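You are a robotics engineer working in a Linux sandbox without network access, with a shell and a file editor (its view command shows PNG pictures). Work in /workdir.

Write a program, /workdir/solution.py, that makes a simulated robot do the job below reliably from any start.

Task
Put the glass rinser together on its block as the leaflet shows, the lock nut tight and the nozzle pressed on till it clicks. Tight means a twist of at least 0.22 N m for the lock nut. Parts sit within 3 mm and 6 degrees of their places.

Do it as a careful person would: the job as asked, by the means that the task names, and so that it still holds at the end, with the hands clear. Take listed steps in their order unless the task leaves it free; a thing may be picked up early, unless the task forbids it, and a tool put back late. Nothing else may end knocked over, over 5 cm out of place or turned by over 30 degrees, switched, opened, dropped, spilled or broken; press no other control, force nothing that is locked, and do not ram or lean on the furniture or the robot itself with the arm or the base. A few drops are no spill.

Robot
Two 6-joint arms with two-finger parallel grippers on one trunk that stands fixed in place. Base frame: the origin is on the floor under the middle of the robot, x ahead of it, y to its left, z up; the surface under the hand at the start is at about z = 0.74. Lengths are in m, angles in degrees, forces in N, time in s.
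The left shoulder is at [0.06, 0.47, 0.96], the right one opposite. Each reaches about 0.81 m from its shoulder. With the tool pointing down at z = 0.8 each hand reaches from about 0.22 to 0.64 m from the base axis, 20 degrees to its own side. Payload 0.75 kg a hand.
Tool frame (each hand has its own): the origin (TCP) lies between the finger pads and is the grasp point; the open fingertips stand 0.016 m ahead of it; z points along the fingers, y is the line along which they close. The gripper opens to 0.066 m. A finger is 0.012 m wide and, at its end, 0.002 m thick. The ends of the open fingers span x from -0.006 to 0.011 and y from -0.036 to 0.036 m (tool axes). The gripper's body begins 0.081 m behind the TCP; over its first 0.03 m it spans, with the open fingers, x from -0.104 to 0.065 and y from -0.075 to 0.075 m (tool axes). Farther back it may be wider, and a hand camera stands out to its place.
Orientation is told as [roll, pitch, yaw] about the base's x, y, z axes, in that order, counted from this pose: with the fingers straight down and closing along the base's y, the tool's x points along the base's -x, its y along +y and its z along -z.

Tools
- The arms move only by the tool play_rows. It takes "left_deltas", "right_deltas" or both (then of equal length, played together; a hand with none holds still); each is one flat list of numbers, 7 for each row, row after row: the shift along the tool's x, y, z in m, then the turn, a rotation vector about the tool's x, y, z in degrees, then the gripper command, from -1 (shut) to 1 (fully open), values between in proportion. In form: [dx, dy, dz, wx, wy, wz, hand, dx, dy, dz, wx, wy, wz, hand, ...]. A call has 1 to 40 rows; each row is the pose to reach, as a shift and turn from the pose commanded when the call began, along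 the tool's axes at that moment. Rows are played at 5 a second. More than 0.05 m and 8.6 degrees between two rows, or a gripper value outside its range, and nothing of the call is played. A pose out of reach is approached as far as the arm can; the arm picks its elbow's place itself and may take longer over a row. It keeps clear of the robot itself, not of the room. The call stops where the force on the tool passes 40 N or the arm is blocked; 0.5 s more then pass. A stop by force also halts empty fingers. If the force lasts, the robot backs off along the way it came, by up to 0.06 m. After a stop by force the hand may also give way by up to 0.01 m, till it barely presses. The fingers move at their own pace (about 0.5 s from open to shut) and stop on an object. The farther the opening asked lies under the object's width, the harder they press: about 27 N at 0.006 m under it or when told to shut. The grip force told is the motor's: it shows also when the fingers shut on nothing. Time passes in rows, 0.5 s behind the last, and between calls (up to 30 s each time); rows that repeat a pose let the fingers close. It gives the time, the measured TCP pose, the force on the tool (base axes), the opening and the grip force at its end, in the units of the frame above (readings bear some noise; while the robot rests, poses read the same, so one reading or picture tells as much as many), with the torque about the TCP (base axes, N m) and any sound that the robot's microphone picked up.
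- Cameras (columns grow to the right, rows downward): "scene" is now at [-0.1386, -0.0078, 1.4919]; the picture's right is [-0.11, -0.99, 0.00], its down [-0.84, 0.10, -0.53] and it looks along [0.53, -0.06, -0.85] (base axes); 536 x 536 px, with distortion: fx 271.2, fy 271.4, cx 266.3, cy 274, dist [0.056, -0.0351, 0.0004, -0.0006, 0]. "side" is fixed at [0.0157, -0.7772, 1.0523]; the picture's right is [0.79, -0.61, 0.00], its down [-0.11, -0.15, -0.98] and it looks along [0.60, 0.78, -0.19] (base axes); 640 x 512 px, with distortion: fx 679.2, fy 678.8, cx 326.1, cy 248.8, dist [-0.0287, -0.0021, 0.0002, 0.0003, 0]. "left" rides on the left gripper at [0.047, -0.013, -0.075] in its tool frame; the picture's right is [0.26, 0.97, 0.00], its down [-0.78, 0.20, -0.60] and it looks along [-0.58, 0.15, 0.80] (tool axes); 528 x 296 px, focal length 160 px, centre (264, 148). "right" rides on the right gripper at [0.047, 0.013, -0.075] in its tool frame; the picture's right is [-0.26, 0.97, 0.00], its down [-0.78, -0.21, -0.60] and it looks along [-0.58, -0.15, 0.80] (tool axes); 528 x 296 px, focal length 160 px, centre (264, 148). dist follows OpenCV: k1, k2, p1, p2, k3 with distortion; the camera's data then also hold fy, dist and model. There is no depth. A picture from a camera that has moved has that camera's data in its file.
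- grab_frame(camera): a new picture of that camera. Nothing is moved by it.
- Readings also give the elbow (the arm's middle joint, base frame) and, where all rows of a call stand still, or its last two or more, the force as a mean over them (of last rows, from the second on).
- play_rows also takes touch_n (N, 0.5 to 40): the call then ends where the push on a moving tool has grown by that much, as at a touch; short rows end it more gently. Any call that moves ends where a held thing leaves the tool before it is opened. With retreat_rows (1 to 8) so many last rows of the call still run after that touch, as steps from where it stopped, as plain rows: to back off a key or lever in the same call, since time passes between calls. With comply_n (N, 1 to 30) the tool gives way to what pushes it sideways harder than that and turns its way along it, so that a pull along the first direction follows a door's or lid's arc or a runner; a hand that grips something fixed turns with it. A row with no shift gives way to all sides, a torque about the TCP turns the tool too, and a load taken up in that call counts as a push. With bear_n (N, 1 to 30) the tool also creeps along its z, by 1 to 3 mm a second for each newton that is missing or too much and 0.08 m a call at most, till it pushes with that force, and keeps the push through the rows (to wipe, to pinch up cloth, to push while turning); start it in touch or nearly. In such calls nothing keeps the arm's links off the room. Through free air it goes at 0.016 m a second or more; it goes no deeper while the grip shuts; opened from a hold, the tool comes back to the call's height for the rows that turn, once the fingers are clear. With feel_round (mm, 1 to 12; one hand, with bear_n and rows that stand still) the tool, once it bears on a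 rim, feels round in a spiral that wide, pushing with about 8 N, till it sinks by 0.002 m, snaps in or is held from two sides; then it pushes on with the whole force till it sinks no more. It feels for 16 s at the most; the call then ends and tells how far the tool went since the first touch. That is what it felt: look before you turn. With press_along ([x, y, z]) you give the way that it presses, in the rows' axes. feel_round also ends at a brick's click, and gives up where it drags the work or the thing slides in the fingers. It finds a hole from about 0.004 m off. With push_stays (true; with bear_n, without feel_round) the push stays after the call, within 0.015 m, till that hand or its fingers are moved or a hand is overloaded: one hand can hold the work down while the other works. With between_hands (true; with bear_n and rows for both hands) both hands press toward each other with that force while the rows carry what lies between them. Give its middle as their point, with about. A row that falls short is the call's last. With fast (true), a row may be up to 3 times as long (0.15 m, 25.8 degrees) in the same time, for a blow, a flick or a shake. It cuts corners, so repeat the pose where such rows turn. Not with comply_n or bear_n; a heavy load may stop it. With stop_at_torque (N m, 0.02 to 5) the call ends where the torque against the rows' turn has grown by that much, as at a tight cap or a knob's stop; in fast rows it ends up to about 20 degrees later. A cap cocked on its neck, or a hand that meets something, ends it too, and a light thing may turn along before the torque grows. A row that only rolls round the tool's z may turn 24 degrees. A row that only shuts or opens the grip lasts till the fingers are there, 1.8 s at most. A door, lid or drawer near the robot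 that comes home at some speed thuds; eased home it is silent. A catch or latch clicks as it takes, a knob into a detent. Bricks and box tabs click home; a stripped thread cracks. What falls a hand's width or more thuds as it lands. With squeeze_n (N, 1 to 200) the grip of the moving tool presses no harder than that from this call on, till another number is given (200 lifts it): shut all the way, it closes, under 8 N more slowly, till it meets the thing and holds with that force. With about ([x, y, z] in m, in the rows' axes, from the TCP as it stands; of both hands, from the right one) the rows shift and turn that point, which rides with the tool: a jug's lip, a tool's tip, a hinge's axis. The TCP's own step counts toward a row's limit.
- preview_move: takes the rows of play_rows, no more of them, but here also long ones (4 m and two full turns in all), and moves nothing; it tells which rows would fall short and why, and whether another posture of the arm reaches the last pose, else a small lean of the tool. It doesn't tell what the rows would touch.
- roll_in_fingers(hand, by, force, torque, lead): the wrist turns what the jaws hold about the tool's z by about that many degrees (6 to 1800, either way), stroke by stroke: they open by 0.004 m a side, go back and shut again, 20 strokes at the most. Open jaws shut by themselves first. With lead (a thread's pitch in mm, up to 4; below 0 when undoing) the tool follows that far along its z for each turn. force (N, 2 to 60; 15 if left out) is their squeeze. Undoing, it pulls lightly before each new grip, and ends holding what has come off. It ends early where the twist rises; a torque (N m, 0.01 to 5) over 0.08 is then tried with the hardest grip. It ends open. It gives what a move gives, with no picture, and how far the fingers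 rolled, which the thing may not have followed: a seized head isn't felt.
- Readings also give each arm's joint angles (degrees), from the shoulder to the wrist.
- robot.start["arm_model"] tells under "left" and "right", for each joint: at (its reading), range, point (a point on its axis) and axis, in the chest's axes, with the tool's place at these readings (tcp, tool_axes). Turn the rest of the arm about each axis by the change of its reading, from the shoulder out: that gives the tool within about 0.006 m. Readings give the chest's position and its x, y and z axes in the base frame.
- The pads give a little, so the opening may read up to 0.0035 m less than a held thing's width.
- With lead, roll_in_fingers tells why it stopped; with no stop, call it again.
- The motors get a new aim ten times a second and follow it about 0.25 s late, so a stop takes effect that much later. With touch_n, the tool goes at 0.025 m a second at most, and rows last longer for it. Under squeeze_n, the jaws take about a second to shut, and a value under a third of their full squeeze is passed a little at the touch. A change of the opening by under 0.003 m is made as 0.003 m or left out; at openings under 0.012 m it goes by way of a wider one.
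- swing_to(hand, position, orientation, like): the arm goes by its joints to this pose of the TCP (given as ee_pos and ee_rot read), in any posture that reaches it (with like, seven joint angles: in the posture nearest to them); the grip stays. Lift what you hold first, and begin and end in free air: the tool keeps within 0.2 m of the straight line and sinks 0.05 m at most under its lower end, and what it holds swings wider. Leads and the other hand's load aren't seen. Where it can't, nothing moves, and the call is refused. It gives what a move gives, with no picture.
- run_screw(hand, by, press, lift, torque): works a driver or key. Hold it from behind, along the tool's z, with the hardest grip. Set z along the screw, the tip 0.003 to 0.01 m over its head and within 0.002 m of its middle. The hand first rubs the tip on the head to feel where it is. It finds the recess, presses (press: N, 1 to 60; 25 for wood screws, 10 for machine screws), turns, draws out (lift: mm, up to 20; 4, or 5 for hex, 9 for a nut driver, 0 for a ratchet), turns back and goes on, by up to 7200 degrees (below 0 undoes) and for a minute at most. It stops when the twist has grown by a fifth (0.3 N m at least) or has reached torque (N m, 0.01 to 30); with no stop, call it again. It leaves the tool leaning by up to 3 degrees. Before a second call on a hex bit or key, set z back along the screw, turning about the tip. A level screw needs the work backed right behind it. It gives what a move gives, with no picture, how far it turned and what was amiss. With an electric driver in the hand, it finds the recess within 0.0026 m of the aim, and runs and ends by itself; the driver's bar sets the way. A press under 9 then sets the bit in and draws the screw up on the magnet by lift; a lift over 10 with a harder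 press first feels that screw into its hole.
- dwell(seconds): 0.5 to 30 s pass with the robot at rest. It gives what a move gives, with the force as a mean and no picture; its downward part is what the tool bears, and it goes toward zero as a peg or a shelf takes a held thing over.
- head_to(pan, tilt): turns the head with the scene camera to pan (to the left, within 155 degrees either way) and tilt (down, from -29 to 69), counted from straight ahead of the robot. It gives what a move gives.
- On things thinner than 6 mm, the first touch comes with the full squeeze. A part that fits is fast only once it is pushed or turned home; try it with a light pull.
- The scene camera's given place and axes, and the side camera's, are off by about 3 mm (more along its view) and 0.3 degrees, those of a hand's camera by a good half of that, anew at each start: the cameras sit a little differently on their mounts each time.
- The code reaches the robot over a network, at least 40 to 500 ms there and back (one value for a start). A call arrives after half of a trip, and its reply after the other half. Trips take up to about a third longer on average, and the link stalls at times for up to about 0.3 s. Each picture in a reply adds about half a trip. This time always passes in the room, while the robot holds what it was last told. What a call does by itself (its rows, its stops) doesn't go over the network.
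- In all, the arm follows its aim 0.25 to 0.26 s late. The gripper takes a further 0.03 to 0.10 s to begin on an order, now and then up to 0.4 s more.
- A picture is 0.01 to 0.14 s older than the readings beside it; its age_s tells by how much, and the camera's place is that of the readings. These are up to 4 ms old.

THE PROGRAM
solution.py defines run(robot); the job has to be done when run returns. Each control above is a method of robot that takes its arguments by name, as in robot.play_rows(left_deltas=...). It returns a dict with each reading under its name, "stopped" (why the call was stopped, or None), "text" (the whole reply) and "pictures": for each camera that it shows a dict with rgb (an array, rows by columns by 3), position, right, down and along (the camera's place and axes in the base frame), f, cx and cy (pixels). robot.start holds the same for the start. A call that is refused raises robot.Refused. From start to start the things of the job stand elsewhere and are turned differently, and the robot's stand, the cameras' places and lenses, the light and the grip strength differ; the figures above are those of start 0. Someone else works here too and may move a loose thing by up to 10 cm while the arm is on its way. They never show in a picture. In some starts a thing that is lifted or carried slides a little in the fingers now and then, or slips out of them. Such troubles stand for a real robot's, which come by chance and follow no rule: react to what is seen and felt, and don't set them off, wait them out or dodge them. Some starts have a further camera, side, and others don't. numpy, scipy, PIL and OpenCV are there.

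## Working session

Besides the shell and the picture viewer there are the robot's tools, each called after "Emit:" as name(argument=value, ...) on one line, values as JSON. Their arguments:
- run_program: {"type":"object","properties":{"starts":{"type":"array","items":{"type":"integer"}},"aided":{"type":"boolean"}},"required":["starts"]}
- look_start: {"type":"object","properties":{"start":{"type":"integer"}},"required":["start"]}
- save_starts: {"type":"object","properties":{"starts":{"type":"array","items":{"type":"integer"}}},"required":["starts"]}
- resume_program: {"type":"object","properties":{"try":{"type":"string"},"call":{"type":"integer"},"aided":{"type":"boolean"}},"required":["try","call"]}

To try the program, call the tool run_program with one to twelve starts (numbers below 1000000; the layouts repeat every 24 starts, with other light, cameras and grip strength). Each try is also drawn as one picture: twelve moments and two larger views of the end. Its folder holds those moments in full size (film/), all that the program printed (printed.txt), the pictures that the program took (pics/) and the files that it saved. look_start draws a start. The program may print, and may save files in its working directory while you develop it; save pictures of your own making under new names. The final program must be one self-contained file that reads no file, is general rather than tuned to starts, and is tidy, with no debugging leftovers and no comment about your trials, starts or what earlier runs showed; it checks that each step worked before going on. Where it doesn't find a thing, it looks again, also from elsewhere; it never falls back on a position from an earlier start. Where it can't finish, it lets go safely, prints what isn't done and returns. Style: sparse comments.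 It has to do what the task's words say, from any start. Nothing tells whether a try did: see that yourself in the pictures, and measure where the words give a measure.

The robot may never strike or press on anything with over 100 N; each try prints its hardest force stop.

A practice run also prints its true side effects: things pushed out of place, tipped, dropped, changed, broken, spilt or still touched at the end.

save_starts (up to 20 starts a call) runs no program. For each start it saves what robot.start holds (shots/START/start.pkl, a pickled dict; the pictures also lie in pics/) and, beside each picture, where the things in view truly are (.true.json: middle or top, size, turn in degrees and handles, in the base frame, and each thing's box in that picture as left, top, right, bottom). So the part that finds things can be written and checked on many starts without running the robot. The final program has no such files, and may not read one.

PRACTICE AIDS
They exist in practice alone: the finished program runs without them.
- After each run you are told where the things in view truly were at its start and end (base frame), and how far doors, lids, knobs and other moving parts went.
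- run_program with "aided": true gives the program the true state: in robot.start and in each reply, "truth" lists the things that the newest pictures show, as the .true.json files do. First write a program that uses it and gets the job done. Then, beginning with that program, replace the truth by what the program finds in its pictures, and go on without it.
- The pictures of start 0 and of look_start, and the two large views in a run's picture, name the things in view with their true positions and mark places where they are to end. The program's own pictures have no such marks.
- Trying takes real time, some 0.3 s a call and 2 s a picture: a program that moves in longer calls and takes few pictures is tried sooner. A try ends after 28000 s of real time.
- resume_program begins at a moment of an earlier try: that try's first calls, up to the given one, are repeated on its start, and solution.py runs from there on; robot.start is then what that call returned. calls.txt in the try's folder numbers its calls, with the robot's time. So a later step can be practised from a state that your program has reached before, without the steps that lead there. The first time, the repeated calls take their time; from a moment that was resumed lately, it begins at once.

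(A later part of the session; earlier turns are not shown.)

```bash
cd /workdir/src; wc -l *.py; cat job.py
```

```text
   141 arm.py
    33 devlog.py
    44 devtail.py
    27 exp1.py
    15 exp10.py
    20 exp11.py
     7 exp12.py
    11 exp13.py
    21 exp14.py
    17 exp15.py
    15 exp16.py
    18 exp17.py
    23 exp18.py
    16 exp19.py
    28 exp2.py
    15 exp20.py
    18 exp21.py
    28 exp3.py
    18 exp4.py
    14 exp5.py
   113 exp6.py
    25 exp7.py
   118 exp8.py
    36 exp9.py
   106 grasp.py
   612 job.py
   108 kin.py
   219 search.py
    57 shapes.py
    26 simplearm.py
   358 vis.py
  2307 total

# ---------------------------------------------------------------- the job
# Where a hand looks from its tray's middle (forward, outward), from how far, with what turn and lean.
TRAY_LOOKS = [(-0.14, 0.13, 0.2, 0, 0), (-0.04, 0.15, 0.18, -35, 0), (-0.04, 0.04, 0.22, -10, 15),
              (0, 0, 0.17, 20, 0), (-0.1, -0.02, 0.17, 45, 0)]
# Close looks at a part: turn, lean, and how far aside from the arm's own bearing the hand leans.
CLOSE_LOOKS = [(0, 25, -40), (0, 25, 40), (0, 0, 0)]
# Where a part is tried while it catches: mm away from the shoulder and across, and degrees of turn.
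NUDGES = [(0, 0, 0), (-0.8, 0, 3), (-0.8, 0, -3), (0, 0.8, 0), (0, -0.8, 0), (-1.6, 0, 0), (0.8, 0, 0)]
NUT_SEAT, PITCH, TIGHT, FLAT = 67 * MM, 2 * MM, 0.22, 36 * DEG


class Stuck(Exception):
    """The job cannot go on."""


class Job:
    def __init__(self, robot):
        self.robot, self.bench = robot, Bench()
        self.arms = {hand: Arm(robot, hand) for hand in SIDE}
        self.arm, self.held, self.stack_views = self.arms['left'], None, []
        self.hold, self.home, self.bore, self.flats, self.tries = None, None, 0.0, 0.0, 0

    # ------------------------------------------------------------ moving and looking
    def look(self, camera=None):
        camera = camera or self.arm.hand
        picture = self.robot.grab_frame(camera=camera)['pictures'][camera]
        return View(camera, picture, {hand: (arm.linkage, arm.q, arm.width) for hand, arm in self.arms.items()})

    def lifted(self, T, height):
        """The pose raised till the hand and its load are over that height, and drawn back into reach."""
        points = gripper(self.arm.opening) + ([apply(self.held.pose, self.held.shape.skin)] if self.held else [])
        T = shifted(T, UP * max(height - apply(T, np.vstack(points))[:, 2].min(), 0))
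        while stretch(self.arm.hand, T) > REACH + 6 * MM:
            T = shifted(T, 2 * MM * unit(shoulder(self.arm.hand) - T[:3, 3] + HAND * T[:3, 2]) * [1, 1, 0])
        return T

    def rise(self):
        T = self.arm.target
        self.arm.move(self.lifted(T, self.bench.ceiling(T[:3, 3], T[:3, 3]) + 0.012), speed=0.06)

    def travel(self, goal):
        arm = self.arm
        height = self.bench.ceiling(arm.target[:3, 3], goal[:3, 3]) + 0.02
        up, over = self.lifted(arm.target, height), self.lifted(goal, height)
        first, last = arm.linkage.readings(up), arm.linkage.readings(over)
        t = np.linspace(0, 1, int(max(np.linalg.norm((over - up)[:3, 3]) / 0.027, abs(last - first).max() / 5 / DEG)) + 3)
        way = [self.lifted(frame(arm.linkage.tool(first + s * (last - first))[:3, :3], (up + s * (over - up))[:3, 3]), height)
               for s in (3 * t ** 2 - 2 * t ** 3)[1:]]
        arm.follow(eased(arm.target, up, 0.15) + way + eased(over, goal, 0.1))

    def look_at(self, p, distance, turn=0, lean=0, aside=0):
        hand = self.arm.hand
        T = facing(hand, p, distance, turn * DEG * SIDE[hand], lean * DEG, bearing(hand, p) + aside * DEG)
        self.travel(self.lifted(T, self.bench.ceiling(p, T[:3, 3]) + 0.02))
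        return self.look()

    def rest_pose(self, hand):
        return tool_pose([0.33, 0.47 * SIDE[hand], 0.93], 0)

    def park(self):
        self.travel(self.rest_pose(self.arm.hand))

    def use(self, hand):
        if hand != self.arm.hand:
            self.park()
            self.arm, self.stack_views = self.arms[hand], []

    def nearer_hand(self, p):
        return 'left' if p[1] > 0 else 'right'

    def survey(self):
        bench, views = self.bench, []
        for hand, arm in self.arms.items():
            arm.swing(self.rest_pose(hand))
        self.robot.head_to(pan=(0, 12, -12)[self.tries % 3], tilt=52 - 2 * self.tries)
        if not bench.lay_out(self.look('scene')):
            raise Mishap('the trays and the block were not found')
        for hand in ('right', 'left'):
            self.use(hand)
            views += [self.look_at(bench[hand + ' tray'].pose[:3, 3] + [x, y * SIDE[hand], 0], far, turn + 7 * self.tries, lean)
                      for x, y, far, turn, lean in TRAY_LOOKS]
            views += [self.look_at(bench['block'].middle, 0.15, -25, 10), self.look_at(STATION, 0.13, 50)]
            bench.hue(views[-1], 'teal')
        quality = bench.calibrate(views)
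        say('calibrated', np.array(quality) * 100, *[np.degrees(a.linkage.offsets.value) for a in self.arms.values()])  # dev
        if min(quality) < 0.6:
            for arm in self.arms.values():
                arm.linkage = Linkage(arm.hand, arm.linkage.told_mount)
            raise Mishap('the hand cameras do not agree with the arms')
        for name in COLOURS:
            if name in PARTS:
                hand = PARTS[name].hand
                side = SIDE[hand] * (BENCH[:, 1] - bench['block'].middle[1]) > -0.07
                bench.find(name, [view for view in views if view.name == hand], side, 0.4)
                report(bench, name)  # dev
        marks = [t for t in bench if t.name not in ('leaflet', 'spring', 'nozzle', 'plunger', 'star')]
        for mark in marks:
            mark.put(mark.pose, [4 * MM, 4 * MM, 0, 0, 0, 2 * DEG])
        unknowns = [u for arm in self.arms.values() for u in (arm.linkage.offsets, arm.linkage.foot_error)]
        adjust(list(product(views, marks)), unknowns + [mark.motion for mark in marks], (2, 1.5, 1.2), bench)
        self.home = bench['block'].pose[:3, 3]

    def recheck(self, views, but):
        """Keep up with loose parts that have been moved."""
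        bench = self.bench
        for name in COLOURS:
            if name != but and name not in bench.stack and name in bench.things:
                shown = [view for view in views if Sighting(view, bench[name], bench).share > 0.7]
                place = bench[name].middle
                if shown and near(place, 0.15, bench[but].middle) and bench.fit(bench[name], shown) < 0.4:
                    bench.find(name, views, near(place, 0.13), 0.5)
                    say('  moved?', name); report(bench, name)  # dev

    def inspect(self, name):
        """Look at a part from close by, where it was last seen."""
        place = self.bench[name].middle
        far = 0.08 + 1.3 * SHAPES[name].radius
        views = [self.look_at(place, far, turn + 10 * self.tries, lean, aside) for turn, lean, aside in CLOSE_LOOKS]
        found = self.bench.find(name, views, near(place, 0.025), 0.42)
        report(self.bench, name)  # dev
        if found:
            self.recheck(views, name)
        elif not self.bench.find(name, views, near(place, 0.15), 0.42):
            self.search(name, place)
        return found

    def search(self, name, place):
        """Look over the table from other places, the nearest first."""
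        spots = [np.array([x, y, TABLE]) for x in (0.3, 0.42, 0.54) for y in np.arange(-0.5, 0.51, 0.2)]
        for spot in sorted(spots, key=lambda p: np.linalg.norm(p - place + [0.04, 0, 0])):
            self.use(self.nearer_hand(spot))
            views = [self.look_at(spot, 0.17, turn + 10 * self.tries) for turn in (-30, 30)]
            found = self.bench.find(name, views, near(spot, 0.22), 0.5)
            say('  search', spot * 1e3); report(self.bench, name)  # dev
            if found:
                return
        raise Stuck(f'the {name} is nowhere to be seen')

    def approach(self, name, hand):
        """Find a loose thing with the hand that is to take it."""
        for _ in range(5):
            if name not in self.bench.things:
                self.search(name, self.bench[hand + ' tray'].middle)
            place = self.bench[name].middle
            self.use(hand if near(shoulder(hand), 0.62, place) else self.nearer_hand(place))
            if self.inspect(name):
                return
        raise Mishap(f'the {name} was not found')

    # ------------------------------------------------------------ the block
    def fetch_block(self):
        """Draw the block by its pocket to where both hands reach straight down on it."""
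        for _ in range(4):
            self.approach('block', self.nearer_hand(self.home))
            arm, start = self.arm, self.bench['block'].pose[:3, 3]
            if near(STATION, 0.014, start):
                return
            corner = np.array([STATION[0], start[1], TABLE])
            way = np.vstack([np.linspace(start, corner, 20), np.linspace(corner, STATION, 10)])
            loose = [t for t in self.bench if t.name in PARTS and near(t.middle, t.shape.radius + 0.067, way).any()]
            if loose:
                self.pick(loose[0].name)
                self.set_aside()
                continue
            stops = [start, corner + 0.022 * unit(corner - start)]
            if not near(STATION, 0.008, corner):
                stops += [corner, STATION + 0.012 * unit(STATION - corner)]
            poses = [facing(arm.hand, p + UP * 0.038, 8 * MM) for p in stops]
            arm.opening = 0.01
            self.travel(shifted(poses[0], UP * 0.02))
            arm.move(poses[0], speed=0.04)
            arm.move(*poses[1:], speed=0.08)
            eased_off = shifted(arm.pose, 4 * MM * unit(stops[-2] - stops[-1]))
            arm.move(eased_off, shifted(eased_off, UP * 0.03), speed=0.06)
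            arm.opening = OPEN
            self.bench['block'].put(shifted(self.bench['block'].pose, STATION - start))
        raise Mishap('the block does not come along')

    def shove(self, end):
        """Push the block by its side, between the open fingers, and see where it has got to."""
        start, dish = self.axis, self.bench['dish']
        way = unit(end - start)
        poses = [facing(self.arm.hand, p + UP * 0.016, TIP[2], lean=30 * DEG, yaw=np.arctan2(way[1], way[0]))
                 for p in (start - 0.07 * way, start - 0.055 * way, end - 0.045 * way, end - 0.09 * way)]
        self.travel(poses[0])
        self.arm.move(*poses[1:], speed=0.04)
        stack = [(self.bench[name], self.bench[name].pose) for name in self.bench.stack]
        for thing, pose in stack:
            thing.put(shifted(pose, end - start))
        self.view_stack()
        for span in (28 * MM, 7 * MM):
            edges = self.bench.fit(dish, self.stack_views, span)
        moved = (self.axis if edges > 0.4 else end) - start
        for thing, pose in stack:
            thing.put(shifted(pose, moved))
        say('  shoved', end * 1e3, edges, off(dish), tr('block'))  # dev

    def return_block(self):
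        corner = np.array([self.axis[0], self.home[1], TABLE])
        if near(STATION, 0.03, self.axis) and not near(corner, 0.012, self.axis):
            self.use('right' if corner[1] > self.axis[1] else 'left')
            self.shove(corner)
        self.use(self.nearer_hand(self.home))
        self.shove(self.home)
        if not near(self.home, 0.04, self.axis):
            raise Mishap('the block is not back in its place')

    # ------------------------------------------------------------ carrying
    def pick(self, name):
        part, bench = PARTS[name], self.bench
        if not (name in bench.things and near(self.axis, 0.01, bench[name].middle) and bench[name].pose[2, 3] > TABLE + 0.02):
            self.approach(name, part.hand)
        arm, thing = self.arm, bench[name]
        if name == 'spring' and not upright(thing.pose) and thing.pose[:2, 2] @ (thing.middle - shoulder(arm.hand))[:2] > 0:
            thing.put(thing.pose @ frame(rot_y(np.pi), UP * thing.shape.height))
        hold, arm.opening = best_hold(arm.hand, thing, bench, (1.5 - 0.5 * self.tries) * MM)
        self.travel(shifted(thing.pose @ hold, UP * 0.025))
        edges = bench.fit(thing, [self.look()], 2 * MM, rise=0)
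        say('  over', name, edges, off(thing))  # dev
        if edges < (0.25 if COLOURS[name] == 'steel' else 0.4):
            raise Mishap(f'the {name} has been moved')
        goal = thing.pose @ hold
        arm.settle(goal, TIP, MM, UP * 0.008, tries=6)
        edges = bench.fit(thing, [self.look()], 2 * MM, rise=0)
        say('  at', name, edges, off(thing))  # dev
        arm.grip(0, squeeze_n=part.squeeze)
        say('  grip', arm.width / MM, arm.reply[arm.hand + '_finger_force'])  # dev
        if not 0.75 * part.width - 1.5 < arm.width / MM < part.width + 2.5:
            raise Mishap(f'the {name} is not in the fingers')
        missed = apply(inverse(arm.pose), apply(thing.pose @ hold, PAD)) - PAD
        thing.put(shifted(inverse(hold), missed * [1, 0, 1]))
        thing.hand, self.held, arm.snapped = arm.hand, thing, False
        arm.move(shifted(goal, UP * 0.025), speed=0.05)
        self.hold = thing.pose
        self.check_hold(1.5 * MM)
        self.hold = thing.pose

    @property
    def holding(self):
        return self.held and self.arm.opening == 0 and self.arm.width / MM > 0.6 * PARTS[self.held.name].width - 1

    def fit_hold(self, view, aside, slide, pivot):
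        """Fit the held part to the view, allowing it to have moved by about this much between the pads."""
        thing, down, dish = self.held, -self.arm.pose[2], self.held.name == 'dish'
        turns = {'ball': (0, 0, 0), 'dish': (4, 3, 0), 'star': (1, 2 * pivot, 2)}.get(thing.name, (1, pivot, 0))
        aside += 2.5 * MM * dish
        thing.put(self.hold, [aside, 0.4 * MM, slide, *np.radians(turns)], frame(rot_y(np.arctan2(down[0], down[2])), PAD))
        moves = grid((2 * aside, 0.6 * MM), 0, (2 * slide, MM), (8 * DEG * dish, 0.7 * DEG), (2 * turns[1] * DEG, 2 * DEG), 0)
        thing.motion.value = moves[sweep(thing, [view], moves, self.bench).argmax()]
        adjust([(view, thing)], [thing.motion], (3, 2, 1.5, 1.2), self.bench)
        edges = agreement(thing, [view], self.bench)
        say('  in hand', thing.motion.value * np.r_[[1e3] * 3, [57.3] * 3], edges, off(thing, view))  # dev
        return edges, thing.pose

    def check_hold(self, aside=0.5 * MM):
        """See how the part lies in the fingers."""
        view = self.look()
        if not self.holding:
            raise Mishap(f'the {self.held.name} has slipped out')
        edges, pose = self.fit_hold(view, aside, MM, 1.5 if COLOURS[self.held.name] == 'steel' else 3)
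        if edges < 0.5:
            better, moved = self.fit_hold(view, MM, 5 * MM, 10)
            if better > edges + 0.17:
                self.hold = pose = moved
        self.held.put(pose)

    def let_go(self):
        arm, thing = self.arm, self.held
        if thing:
            thing.hand, self.held = None, None
< truncated lines 305-321 >
...].min()))
        self.travel(shifted(T, UP * 0.01))
        arm.move(T, speed=0.03)
        self.let_go()

    # ------------------------------------------------------------ the stack
    @property
    def axis(self):
        """Where the stack stands on the table."""
        name = [name for name in ('block', 'body', 'dish') if name in self.bench.stack][-1]
        return np.r_[self.bench[name].pose[:2, 3], TABLE]

    def view_stack(self):
        """Look down on the stack from two places."""
        T = self.lifted(facing(self.arm.hand, self.axis, 0), max(self.bench.ceiling(self.axis, self.axis), TABLE + 0.07) + 0.02)
        self.stack_views = []
        for ahead in (0.038, 0):
            self.travel(self.lifted(T @ frame(p=[-ahead, 0, 0]), 0))
            self.stack_views.append(self.look())

    def follow_stack(self):
        """Bring the places of the mounted parts up to date."""
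        bench = self.bench
        for name in bench.stack:
            if name not in ('ball', 'spring') and max(Sighting(v, bench[name], bench).share for v in self.stack_views) > 0.15:
                edges = bench.fit(bench[name], self.stack_views, 3 * MM, 0, 3 * DEG * (name in ('plunger', 'star')))
                say('  stack', name, edges, off(bench[name]))  # dev
        if bench.stack == ['block']:
            bench.turn(bench['block'], self.stack_views)

    def bore_redness(self):
        mouth = apply(self.bench['body'].pose, grid((3 * MM, MM), (3 * MM, MM), 0) + UP * 0.049)
        red, green, _ = np.mean([np.log(sample(view.rgb, view.project(mouth)) / self.bench.whites[view.name] + 6)
                                 for view in self.stack_views], (0, 1))
        say('  bore', float(red - green), 'before', float(self.bore))  # dev
        return red - green

    def seated(self, name):
        """Whether the part is to be seen in its place. If it hangs higher up on the stack, it is noted there."""
        bench, part = self.bench, PARTS[name]
        self.view_stack()
        views, last_seen = self.stack_views, bench.things.get(name)
        seat = apply(bench[part.on].pose, UP * (TABLE + part.seat * MM - bench[part.on].pose[2, 3]))
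        turn = heading((last_seen if name == 'star' and last_seen else bench[part.on]).pose)
        thing = bench.things[name] = Thing(name, SHAPES[name], frame(rot_z(turn), seat))
        if name in ('ball', 'spring'):
            seen = (self.bore_redness() - self.bore) * (1 if name == 'ball' else -1) > 0.12
        else:
            fits = []
            for rise in (0, *np.arange(4, part.entry - part.seat + 3, 3)):
                thing.put(frame(rot_z(turn), seat + UP * rise * MM))
                fits.append((bench.fit(thing, views, (6 if rise else 2.5) * MM, 1.5 * MM, 3 * DEG) - 0.08 * (rise > 0), thing.pose))
            edges, pose = max(fits, key=lambda fit: fit[0])
            thing.put(pose)
            seen = edges > 0.42
            say('  SEATED?', name, np.array([f[0] for f in fits]) * 100, 'high', (pose[2, 3] - seat[2]) / MM, off(thing))  # dev
        if seen and thing.pose[2, 3] < seat[2] + 3.5 * MM:
            thing.put(frame(thing.pose[:3, :3] if name == 'star' else rot_z(turn), [*thing.middle[:2], seat[2]]))
            bench.stack.append(name)
        elif not seen:
            bench.things[name] = last_seen or thing
            if near(self.axis, 0.02, bench[name].middle):
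                self.lose(bench[name])
        self.follow_stack()
        if bench.stack[-1] == name and name in ('body', 'ball'):
            self.bore = self.bore_redness()
        return name in bench.stack

    def lose(self, thing):
        """Expect the part on the table, under where it was last."""
        thing.put(frame(p=[*thing.middle[:2], TABLE]))

    def insert(self):
        arm, thing, bench = self.arm, self.held, self.bench
        part, base = PARTS[thing.name], bench[PARTS[thing.name].on]
        entry = TABLE + part.entry * MM

        def on_axis(z):
            return apply(base.pose, UP * (z - base.pose[2, 3]))

        def at(z, out=0, across=0, more=0):
            """The tool's pose that has the part's foot there, upright."""
            p = on_axis(z) + rot_z(bearing(arm.hand, base.middle)) @ [out * MM, across * MM, 0]
            return frame(turn @ rot_z(more * DEG), p) @ inverse(thing.pose)

        def goes_in(nudge):
            arm.settle(at(entry + 2.5 * MM, *nudge), thing.pose[:3, 3], 0.55 * MM, UP * 0.006, tries=8)
            for depth in part.depths:
                arm.move(at(entry - depth * MM, *nudge), speed=0.025)
                self.check_hold()
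                short = (apply(arm.pose, thing.pose[:3, 3])[2] - entry) / MM + depth
                say('  down', depth, 'short', short, arm.miss(PAD) / MM, arm.reply[arm.hand + '_contact_force'])  # dev
                if depth > 3 and short > 1 + 0.6 * depth:
                    say('CAUGHT', thing.name)  # dev
                    arm.move(at(entry + 4 * MM), speed=0.03)
                    self.check_hold()
                    return False
            return True

        yaws = heading(base.pose) + np.arange(0, 360, 60 if thing.name == 'body' else 10) * DEG
        turn, _ = setting(arm.hand, thing.pose, on_axis(entry), yaws + (0, 6, -6, 16, -16)[self.tries] * DEG)
        top = max(entry, base.pose[2, 3] + base.shape.height)
        self.travel(self.lifted(at(top), bench.ceiling(base.middle, base.middle) + 0.012))
        self.check_hold()
        arm.move(at(top + 0.01), speed=0.06)
        self.check_hold()
        if top > entry + 5 * MM:
            arm.settle(at(top + 2.5 * MM), thing.pose[:3, 3], MM, UP * 0.006)
        if not any(goes_in(nudge) for nudge in NUDGES):
            raise Mishap(f'the {thing.name} catches on the {base.name}')

    def mount(self, name):
        if not self.held:
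            self.use(PARTS[name].hand)
            if self.tries and name != 'nozzle' and self.seated(name):
                return
        if self.held and self.tries or not self.stack_views:
            self.view_stack()
            self.follow_stack()
        if not self.held:
            self.pick(name)
        if not fit_to_mount(self.arm.hand, name, inverse(self.held.pose), 6):
            self.set_aside()
            raise Mishap(f'the {name} had to be taken anew')
        self.keep(name + '_held')  # dev
        self.insert()
        if name == 'nozzle':
            return self.click()
        self.let_go()
        if not self.seated(name):
            raise Mishap(f'the {name} is not in its place')

    # ------------------------------------------------------------ nut and nozzle
    def straddle(self, p, roll, opening, within):
        """Bring the fingertips down on both sides of p, with the wrist at this roll."""
        arm = self.arm
        arm.opening = opening
        arm.roll(roll - arm.goal[5], 110 * DEG)
        arm.settle(tool_pose(p + UP * TIP[2], bearing(arm.hand, p) - roll), TIP * UP, within, UP * 0.008)

    def grip_nut(self, roll):
        arm, nut = self.arm, self.bench['nut']
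        arm.grip(0.058)
        arm.roll(roll - arm.goal[5], 110 * DEG)
        edges = self.bench.fit(nut, [self.look()], 4 * MM, 0.3 * MM)
        say('  nut', edges, off(nut))  # dev
        p = nut.pose[:3, 3]
        self.straddle(np.r_[p[:2], max(p[2], TABLE + NUT_SEAT) + 2.5 * MM], roll, 0.058, 0.8 * MM)
        arm.grip(0, squeeze_n=200)
        if not 0.033 < arm.width < 0.0385:
            raise Mishap('the nut is not in the fingers')

    def grip_flats(self, squeeze):
        """Grip a ring again and again, a little farther round, till it is as narrow as it gets."""
        arm, widths = self.arm, []
        for k in range(27):
            arm.grip(0, squeeze_n=squeeze)
            widths.append(arm.width / MM)
            if k >= 8 and widths[-1] < min(widths) + 0.016 * k:
                say('  flats', np.array(widths), *['%.0f' % wrap(heading(arm.pose) / DEG - TRUTH[n]['yaw'], 36) for n in ('nut', 'boot') if n in TRUTH])  # dev
                return
            arm.grip(arm.width + 8 * MM)
            arm.roll(FLAT / 9, 20 * DEG)
        raise Mishap('no flats are to be felt')

    def over_nut(self):
        p = self.bench['nut'].pose[:3, 3]
        self.travel(tool_pose(p + UP * (TIP[2] + 8 * MM), bearing(self.arm.hand, p)))

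    def screw(self):
        self.use('left')
        arm, nut, idle = self.arm, self.bench['nut'], []
        self.over_nut()
        for _ in range(10):
            self.grip_nut(-150 * DEG)
            arm.roll(300 * DEG, 45 * DEG, stop_at_torque=0.15)
            stiff = arm.reply['stopped'] or arm.twist > np.median(idle or [0.2]) + 0.15
            say('  stroke', arm.q[5] / DEG, arm.twist, arm.width / MM, arm.reply['stopped'])  # dev
            idle += [] if stiff else [arm.twist]
            sunk = min(PITCH * (arm.q[5] / DEG + 150) / 360, nut.pose[2, 3] - TABLE - NUT_SEAT)
            nut.put(shifted(nut.pose, -UP * sunk))
            if stiff:
                self.recover()
                self.over_nut()
                if self.tighten(np.median(idle or [0.1])):
                    self.let_go()
                    nut.put(shifted(nut.pose, UP * (TABLE + NUT_SEAT - nut.pose[2, 3])))
                    self.stack_views = []
                    return
        raise Mishap('the nut does not get tight')

    def tighten(self, idle):
        """Turn in small steps, bearing down so that the block does not turn along. Gives whether the nut is tight."""
        arm, twists, tight = self.arm, [0], False
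        self.grip_nut(-110 * DEG)
        self.grip_flats(200)
        arm.press(5, 10, 15)
        while not tight and len(twists) < (35 if max(twists) > 0.15 else 20):
            arm.roll((1.5 if max(twists) > 0.12 else 4) * DEG, 10 * DEG)
            twists.append(arm.twist - idle)
            tight = min(twists[-3:]) > 1.4 * TIGHT or sum(twists[-8:]) / 8 > 1.25 * TIGHT
        self.look(); say('  twists', np.array(twists) * 100, 'idle', idle, tr('nut'), tr('body'), tr('block'))  # dev
        arm.roll(-DEG, 10 * DEG)
        arm.press(10, 0, -3)
        self.flats = heading(arm.pose)
        return tight

    def cross_boot(self):
        """With its flats in line with the nut's the boot sinks into the nut; crosswise it stands on top."""
        self.use('left')
        arm, p = self.arm, self.axis + UP * (PARTS['boot'].seat + 4) * MM
        self.travel(tool_pose(p + UP * 0.05, bearing(arm.hand, p)))
        self.straddle(p, -40 * DEG, 0.04, 0.7 * MM)
        self.grip_flats(PARTS['boot'].squeeze)
        if not 0.02 < arm.width < 0.027:
            raise Mishap('the boot is not in the fingers')
        arm.move(shifted(arm.target, UP * 7 * MM), speed=0.02)
        arm.roll(wrap(heading(arm.pose) - self.flats + FLAT / 2, FLAT), 20 * DEG)
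        arm.move(shifted(arm.target, -UP * 6 * MM), speed=0.015)
        self.let_go()
        self.stack_views = []
        say('  crossed', tr('nut'), tr('boot'))  # dev

    def star_lifted(self):
        view, star = self.look(), self.bench['star']
        place, edges = star.pose, []
        for rise in (0, 5, 8, 11):
            star.put(shifted(place, UP * rise * MM))
            edges.append(self.bench.fit(star, [view], 3 * MM, MM, 3 * DEG))
        star.put(place)
        say('  lifted?', np.array(edges) * 100, tr('star'))  # dev
        return np.argmax(edges) > 0

    def click(self):
        """The plunger gives way to a slow push, so push briskly."""
        arm, nozzle = self.arm, self.held
        seat = self.axis + UP * PARTS['nozzle'].seat * MM
        home = shifted(arm.target, seat - apply(arm.target, nozzle.pose[:3, 3]))
        arm.move(shifted(arm.target, -UP * 3 * MM), speed=0.015)
        self.keep('click')  # dev
        for force in (12, 14, 16, 19, 22):
            arm.move(shifted(home, UP * 4 * MM), speed=0.015)
            arm.follow([home], -UP * force)
            say('  press', force, arm.miss(PAD) / MM, arm.reply[arm.hand + '_contact_force'], tr('nozzle'), tr('plunger'), tr('boot'))  # dev
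            if arm.snapped:
                break
            arm.move(shifted(home, UP * 0.013), speed=0.02)
            if not self.star_lifted():
                raise Mishap('the nozzle is not on the plunger')
        arm.move(shifted(home, UP * min(arm.pose[2, 3] - home[2, 3] + 2 * MM, 4 * MM)), speed=0.01)
        self.let_go()
        if not arm.snapped:
            raise Stuck('the nozzle does not click')
        nozzle.put(frame(p=seat))
        self.bench.stack.append('nozzle')

    def straighten(self):
        """Pressing may leave the plunger leaning in its bore; stand it up by the nozzle."""
        for roll in (0, 90 * DEG, 0):
            self.view_stack()
            self.follow_stack()
            say('  lean', (self.bench['nozzle'].middle - self.axis)[:2] / MM, *[tr(n) for n in ('nut', 'boot', 'plunger', 'star', 'nozzle')])  # dev
            if near(self.axis, 2.2 * MM, self.bench['nozzle'].middle):
                return
            self.straddle(self.axis + UP * 0.109, roll, 0.03, 0.5 * MM)
            self.arm.grip(0, squeeze_n=15)
            self.let_go()

    # ------------------------------------------------------------ the whole
    def recover(self):
        """Get clear after a mishap, with the part if it is still held."""
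        thing = self.held
        if self.holding:
            self.rise()
        else:
            self.let_go()
            if thing:
                self.lose(thing)
        self.arm.swing(shifted(self.arm.target, UP * 0.008))

    def attempt(self, step, *arguments):
        for self.tries in range(5):
            try:
                if self.tries:
                    self.recover()
                return step(*arguments)
            except (Mishap, self.robot.Refused) as mishap:
                reason = str(mishap)
                say('MISHAP', reason)  # dev
        raise Stuck(reason)

    def steps(self):
        yield 'find the parts', self.survey
        yield 'bring the block within reach', self.fetch_block
        for name in PARTS:
            yield f'fit the {name}', self.mount, name
            if name == 'nut':
                yield 'tighten the nut', self.screw
            if name == 'boot':
                yield 'seat the boot', self.cross_boot
        yield 'stand the nozzle upright', self.straighten
        yield 'put the block back', self.return_block

    def leave(self):
        if self.held:
            self.set_aside()
        self.let_go()
        self.park()


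def run(robot):
    job = Job(robot)
    todo = list(job.steps())
    todo = job.resume(todo)  # dev
    try:
        while todo:
            job.keep(todo[0][0])  # dev
            job.attempt(*todo[0][1:])
            todo.pop(0)
    except Stuck as reason:
        print(f'Stopped: {reason}. Not done: ' + ', '.join(step[0] for step in todo))
    try:
        job.attempt(job.leave)
    except Stuck as reason:
        print(f'The hand is not parked: {reason}')
```

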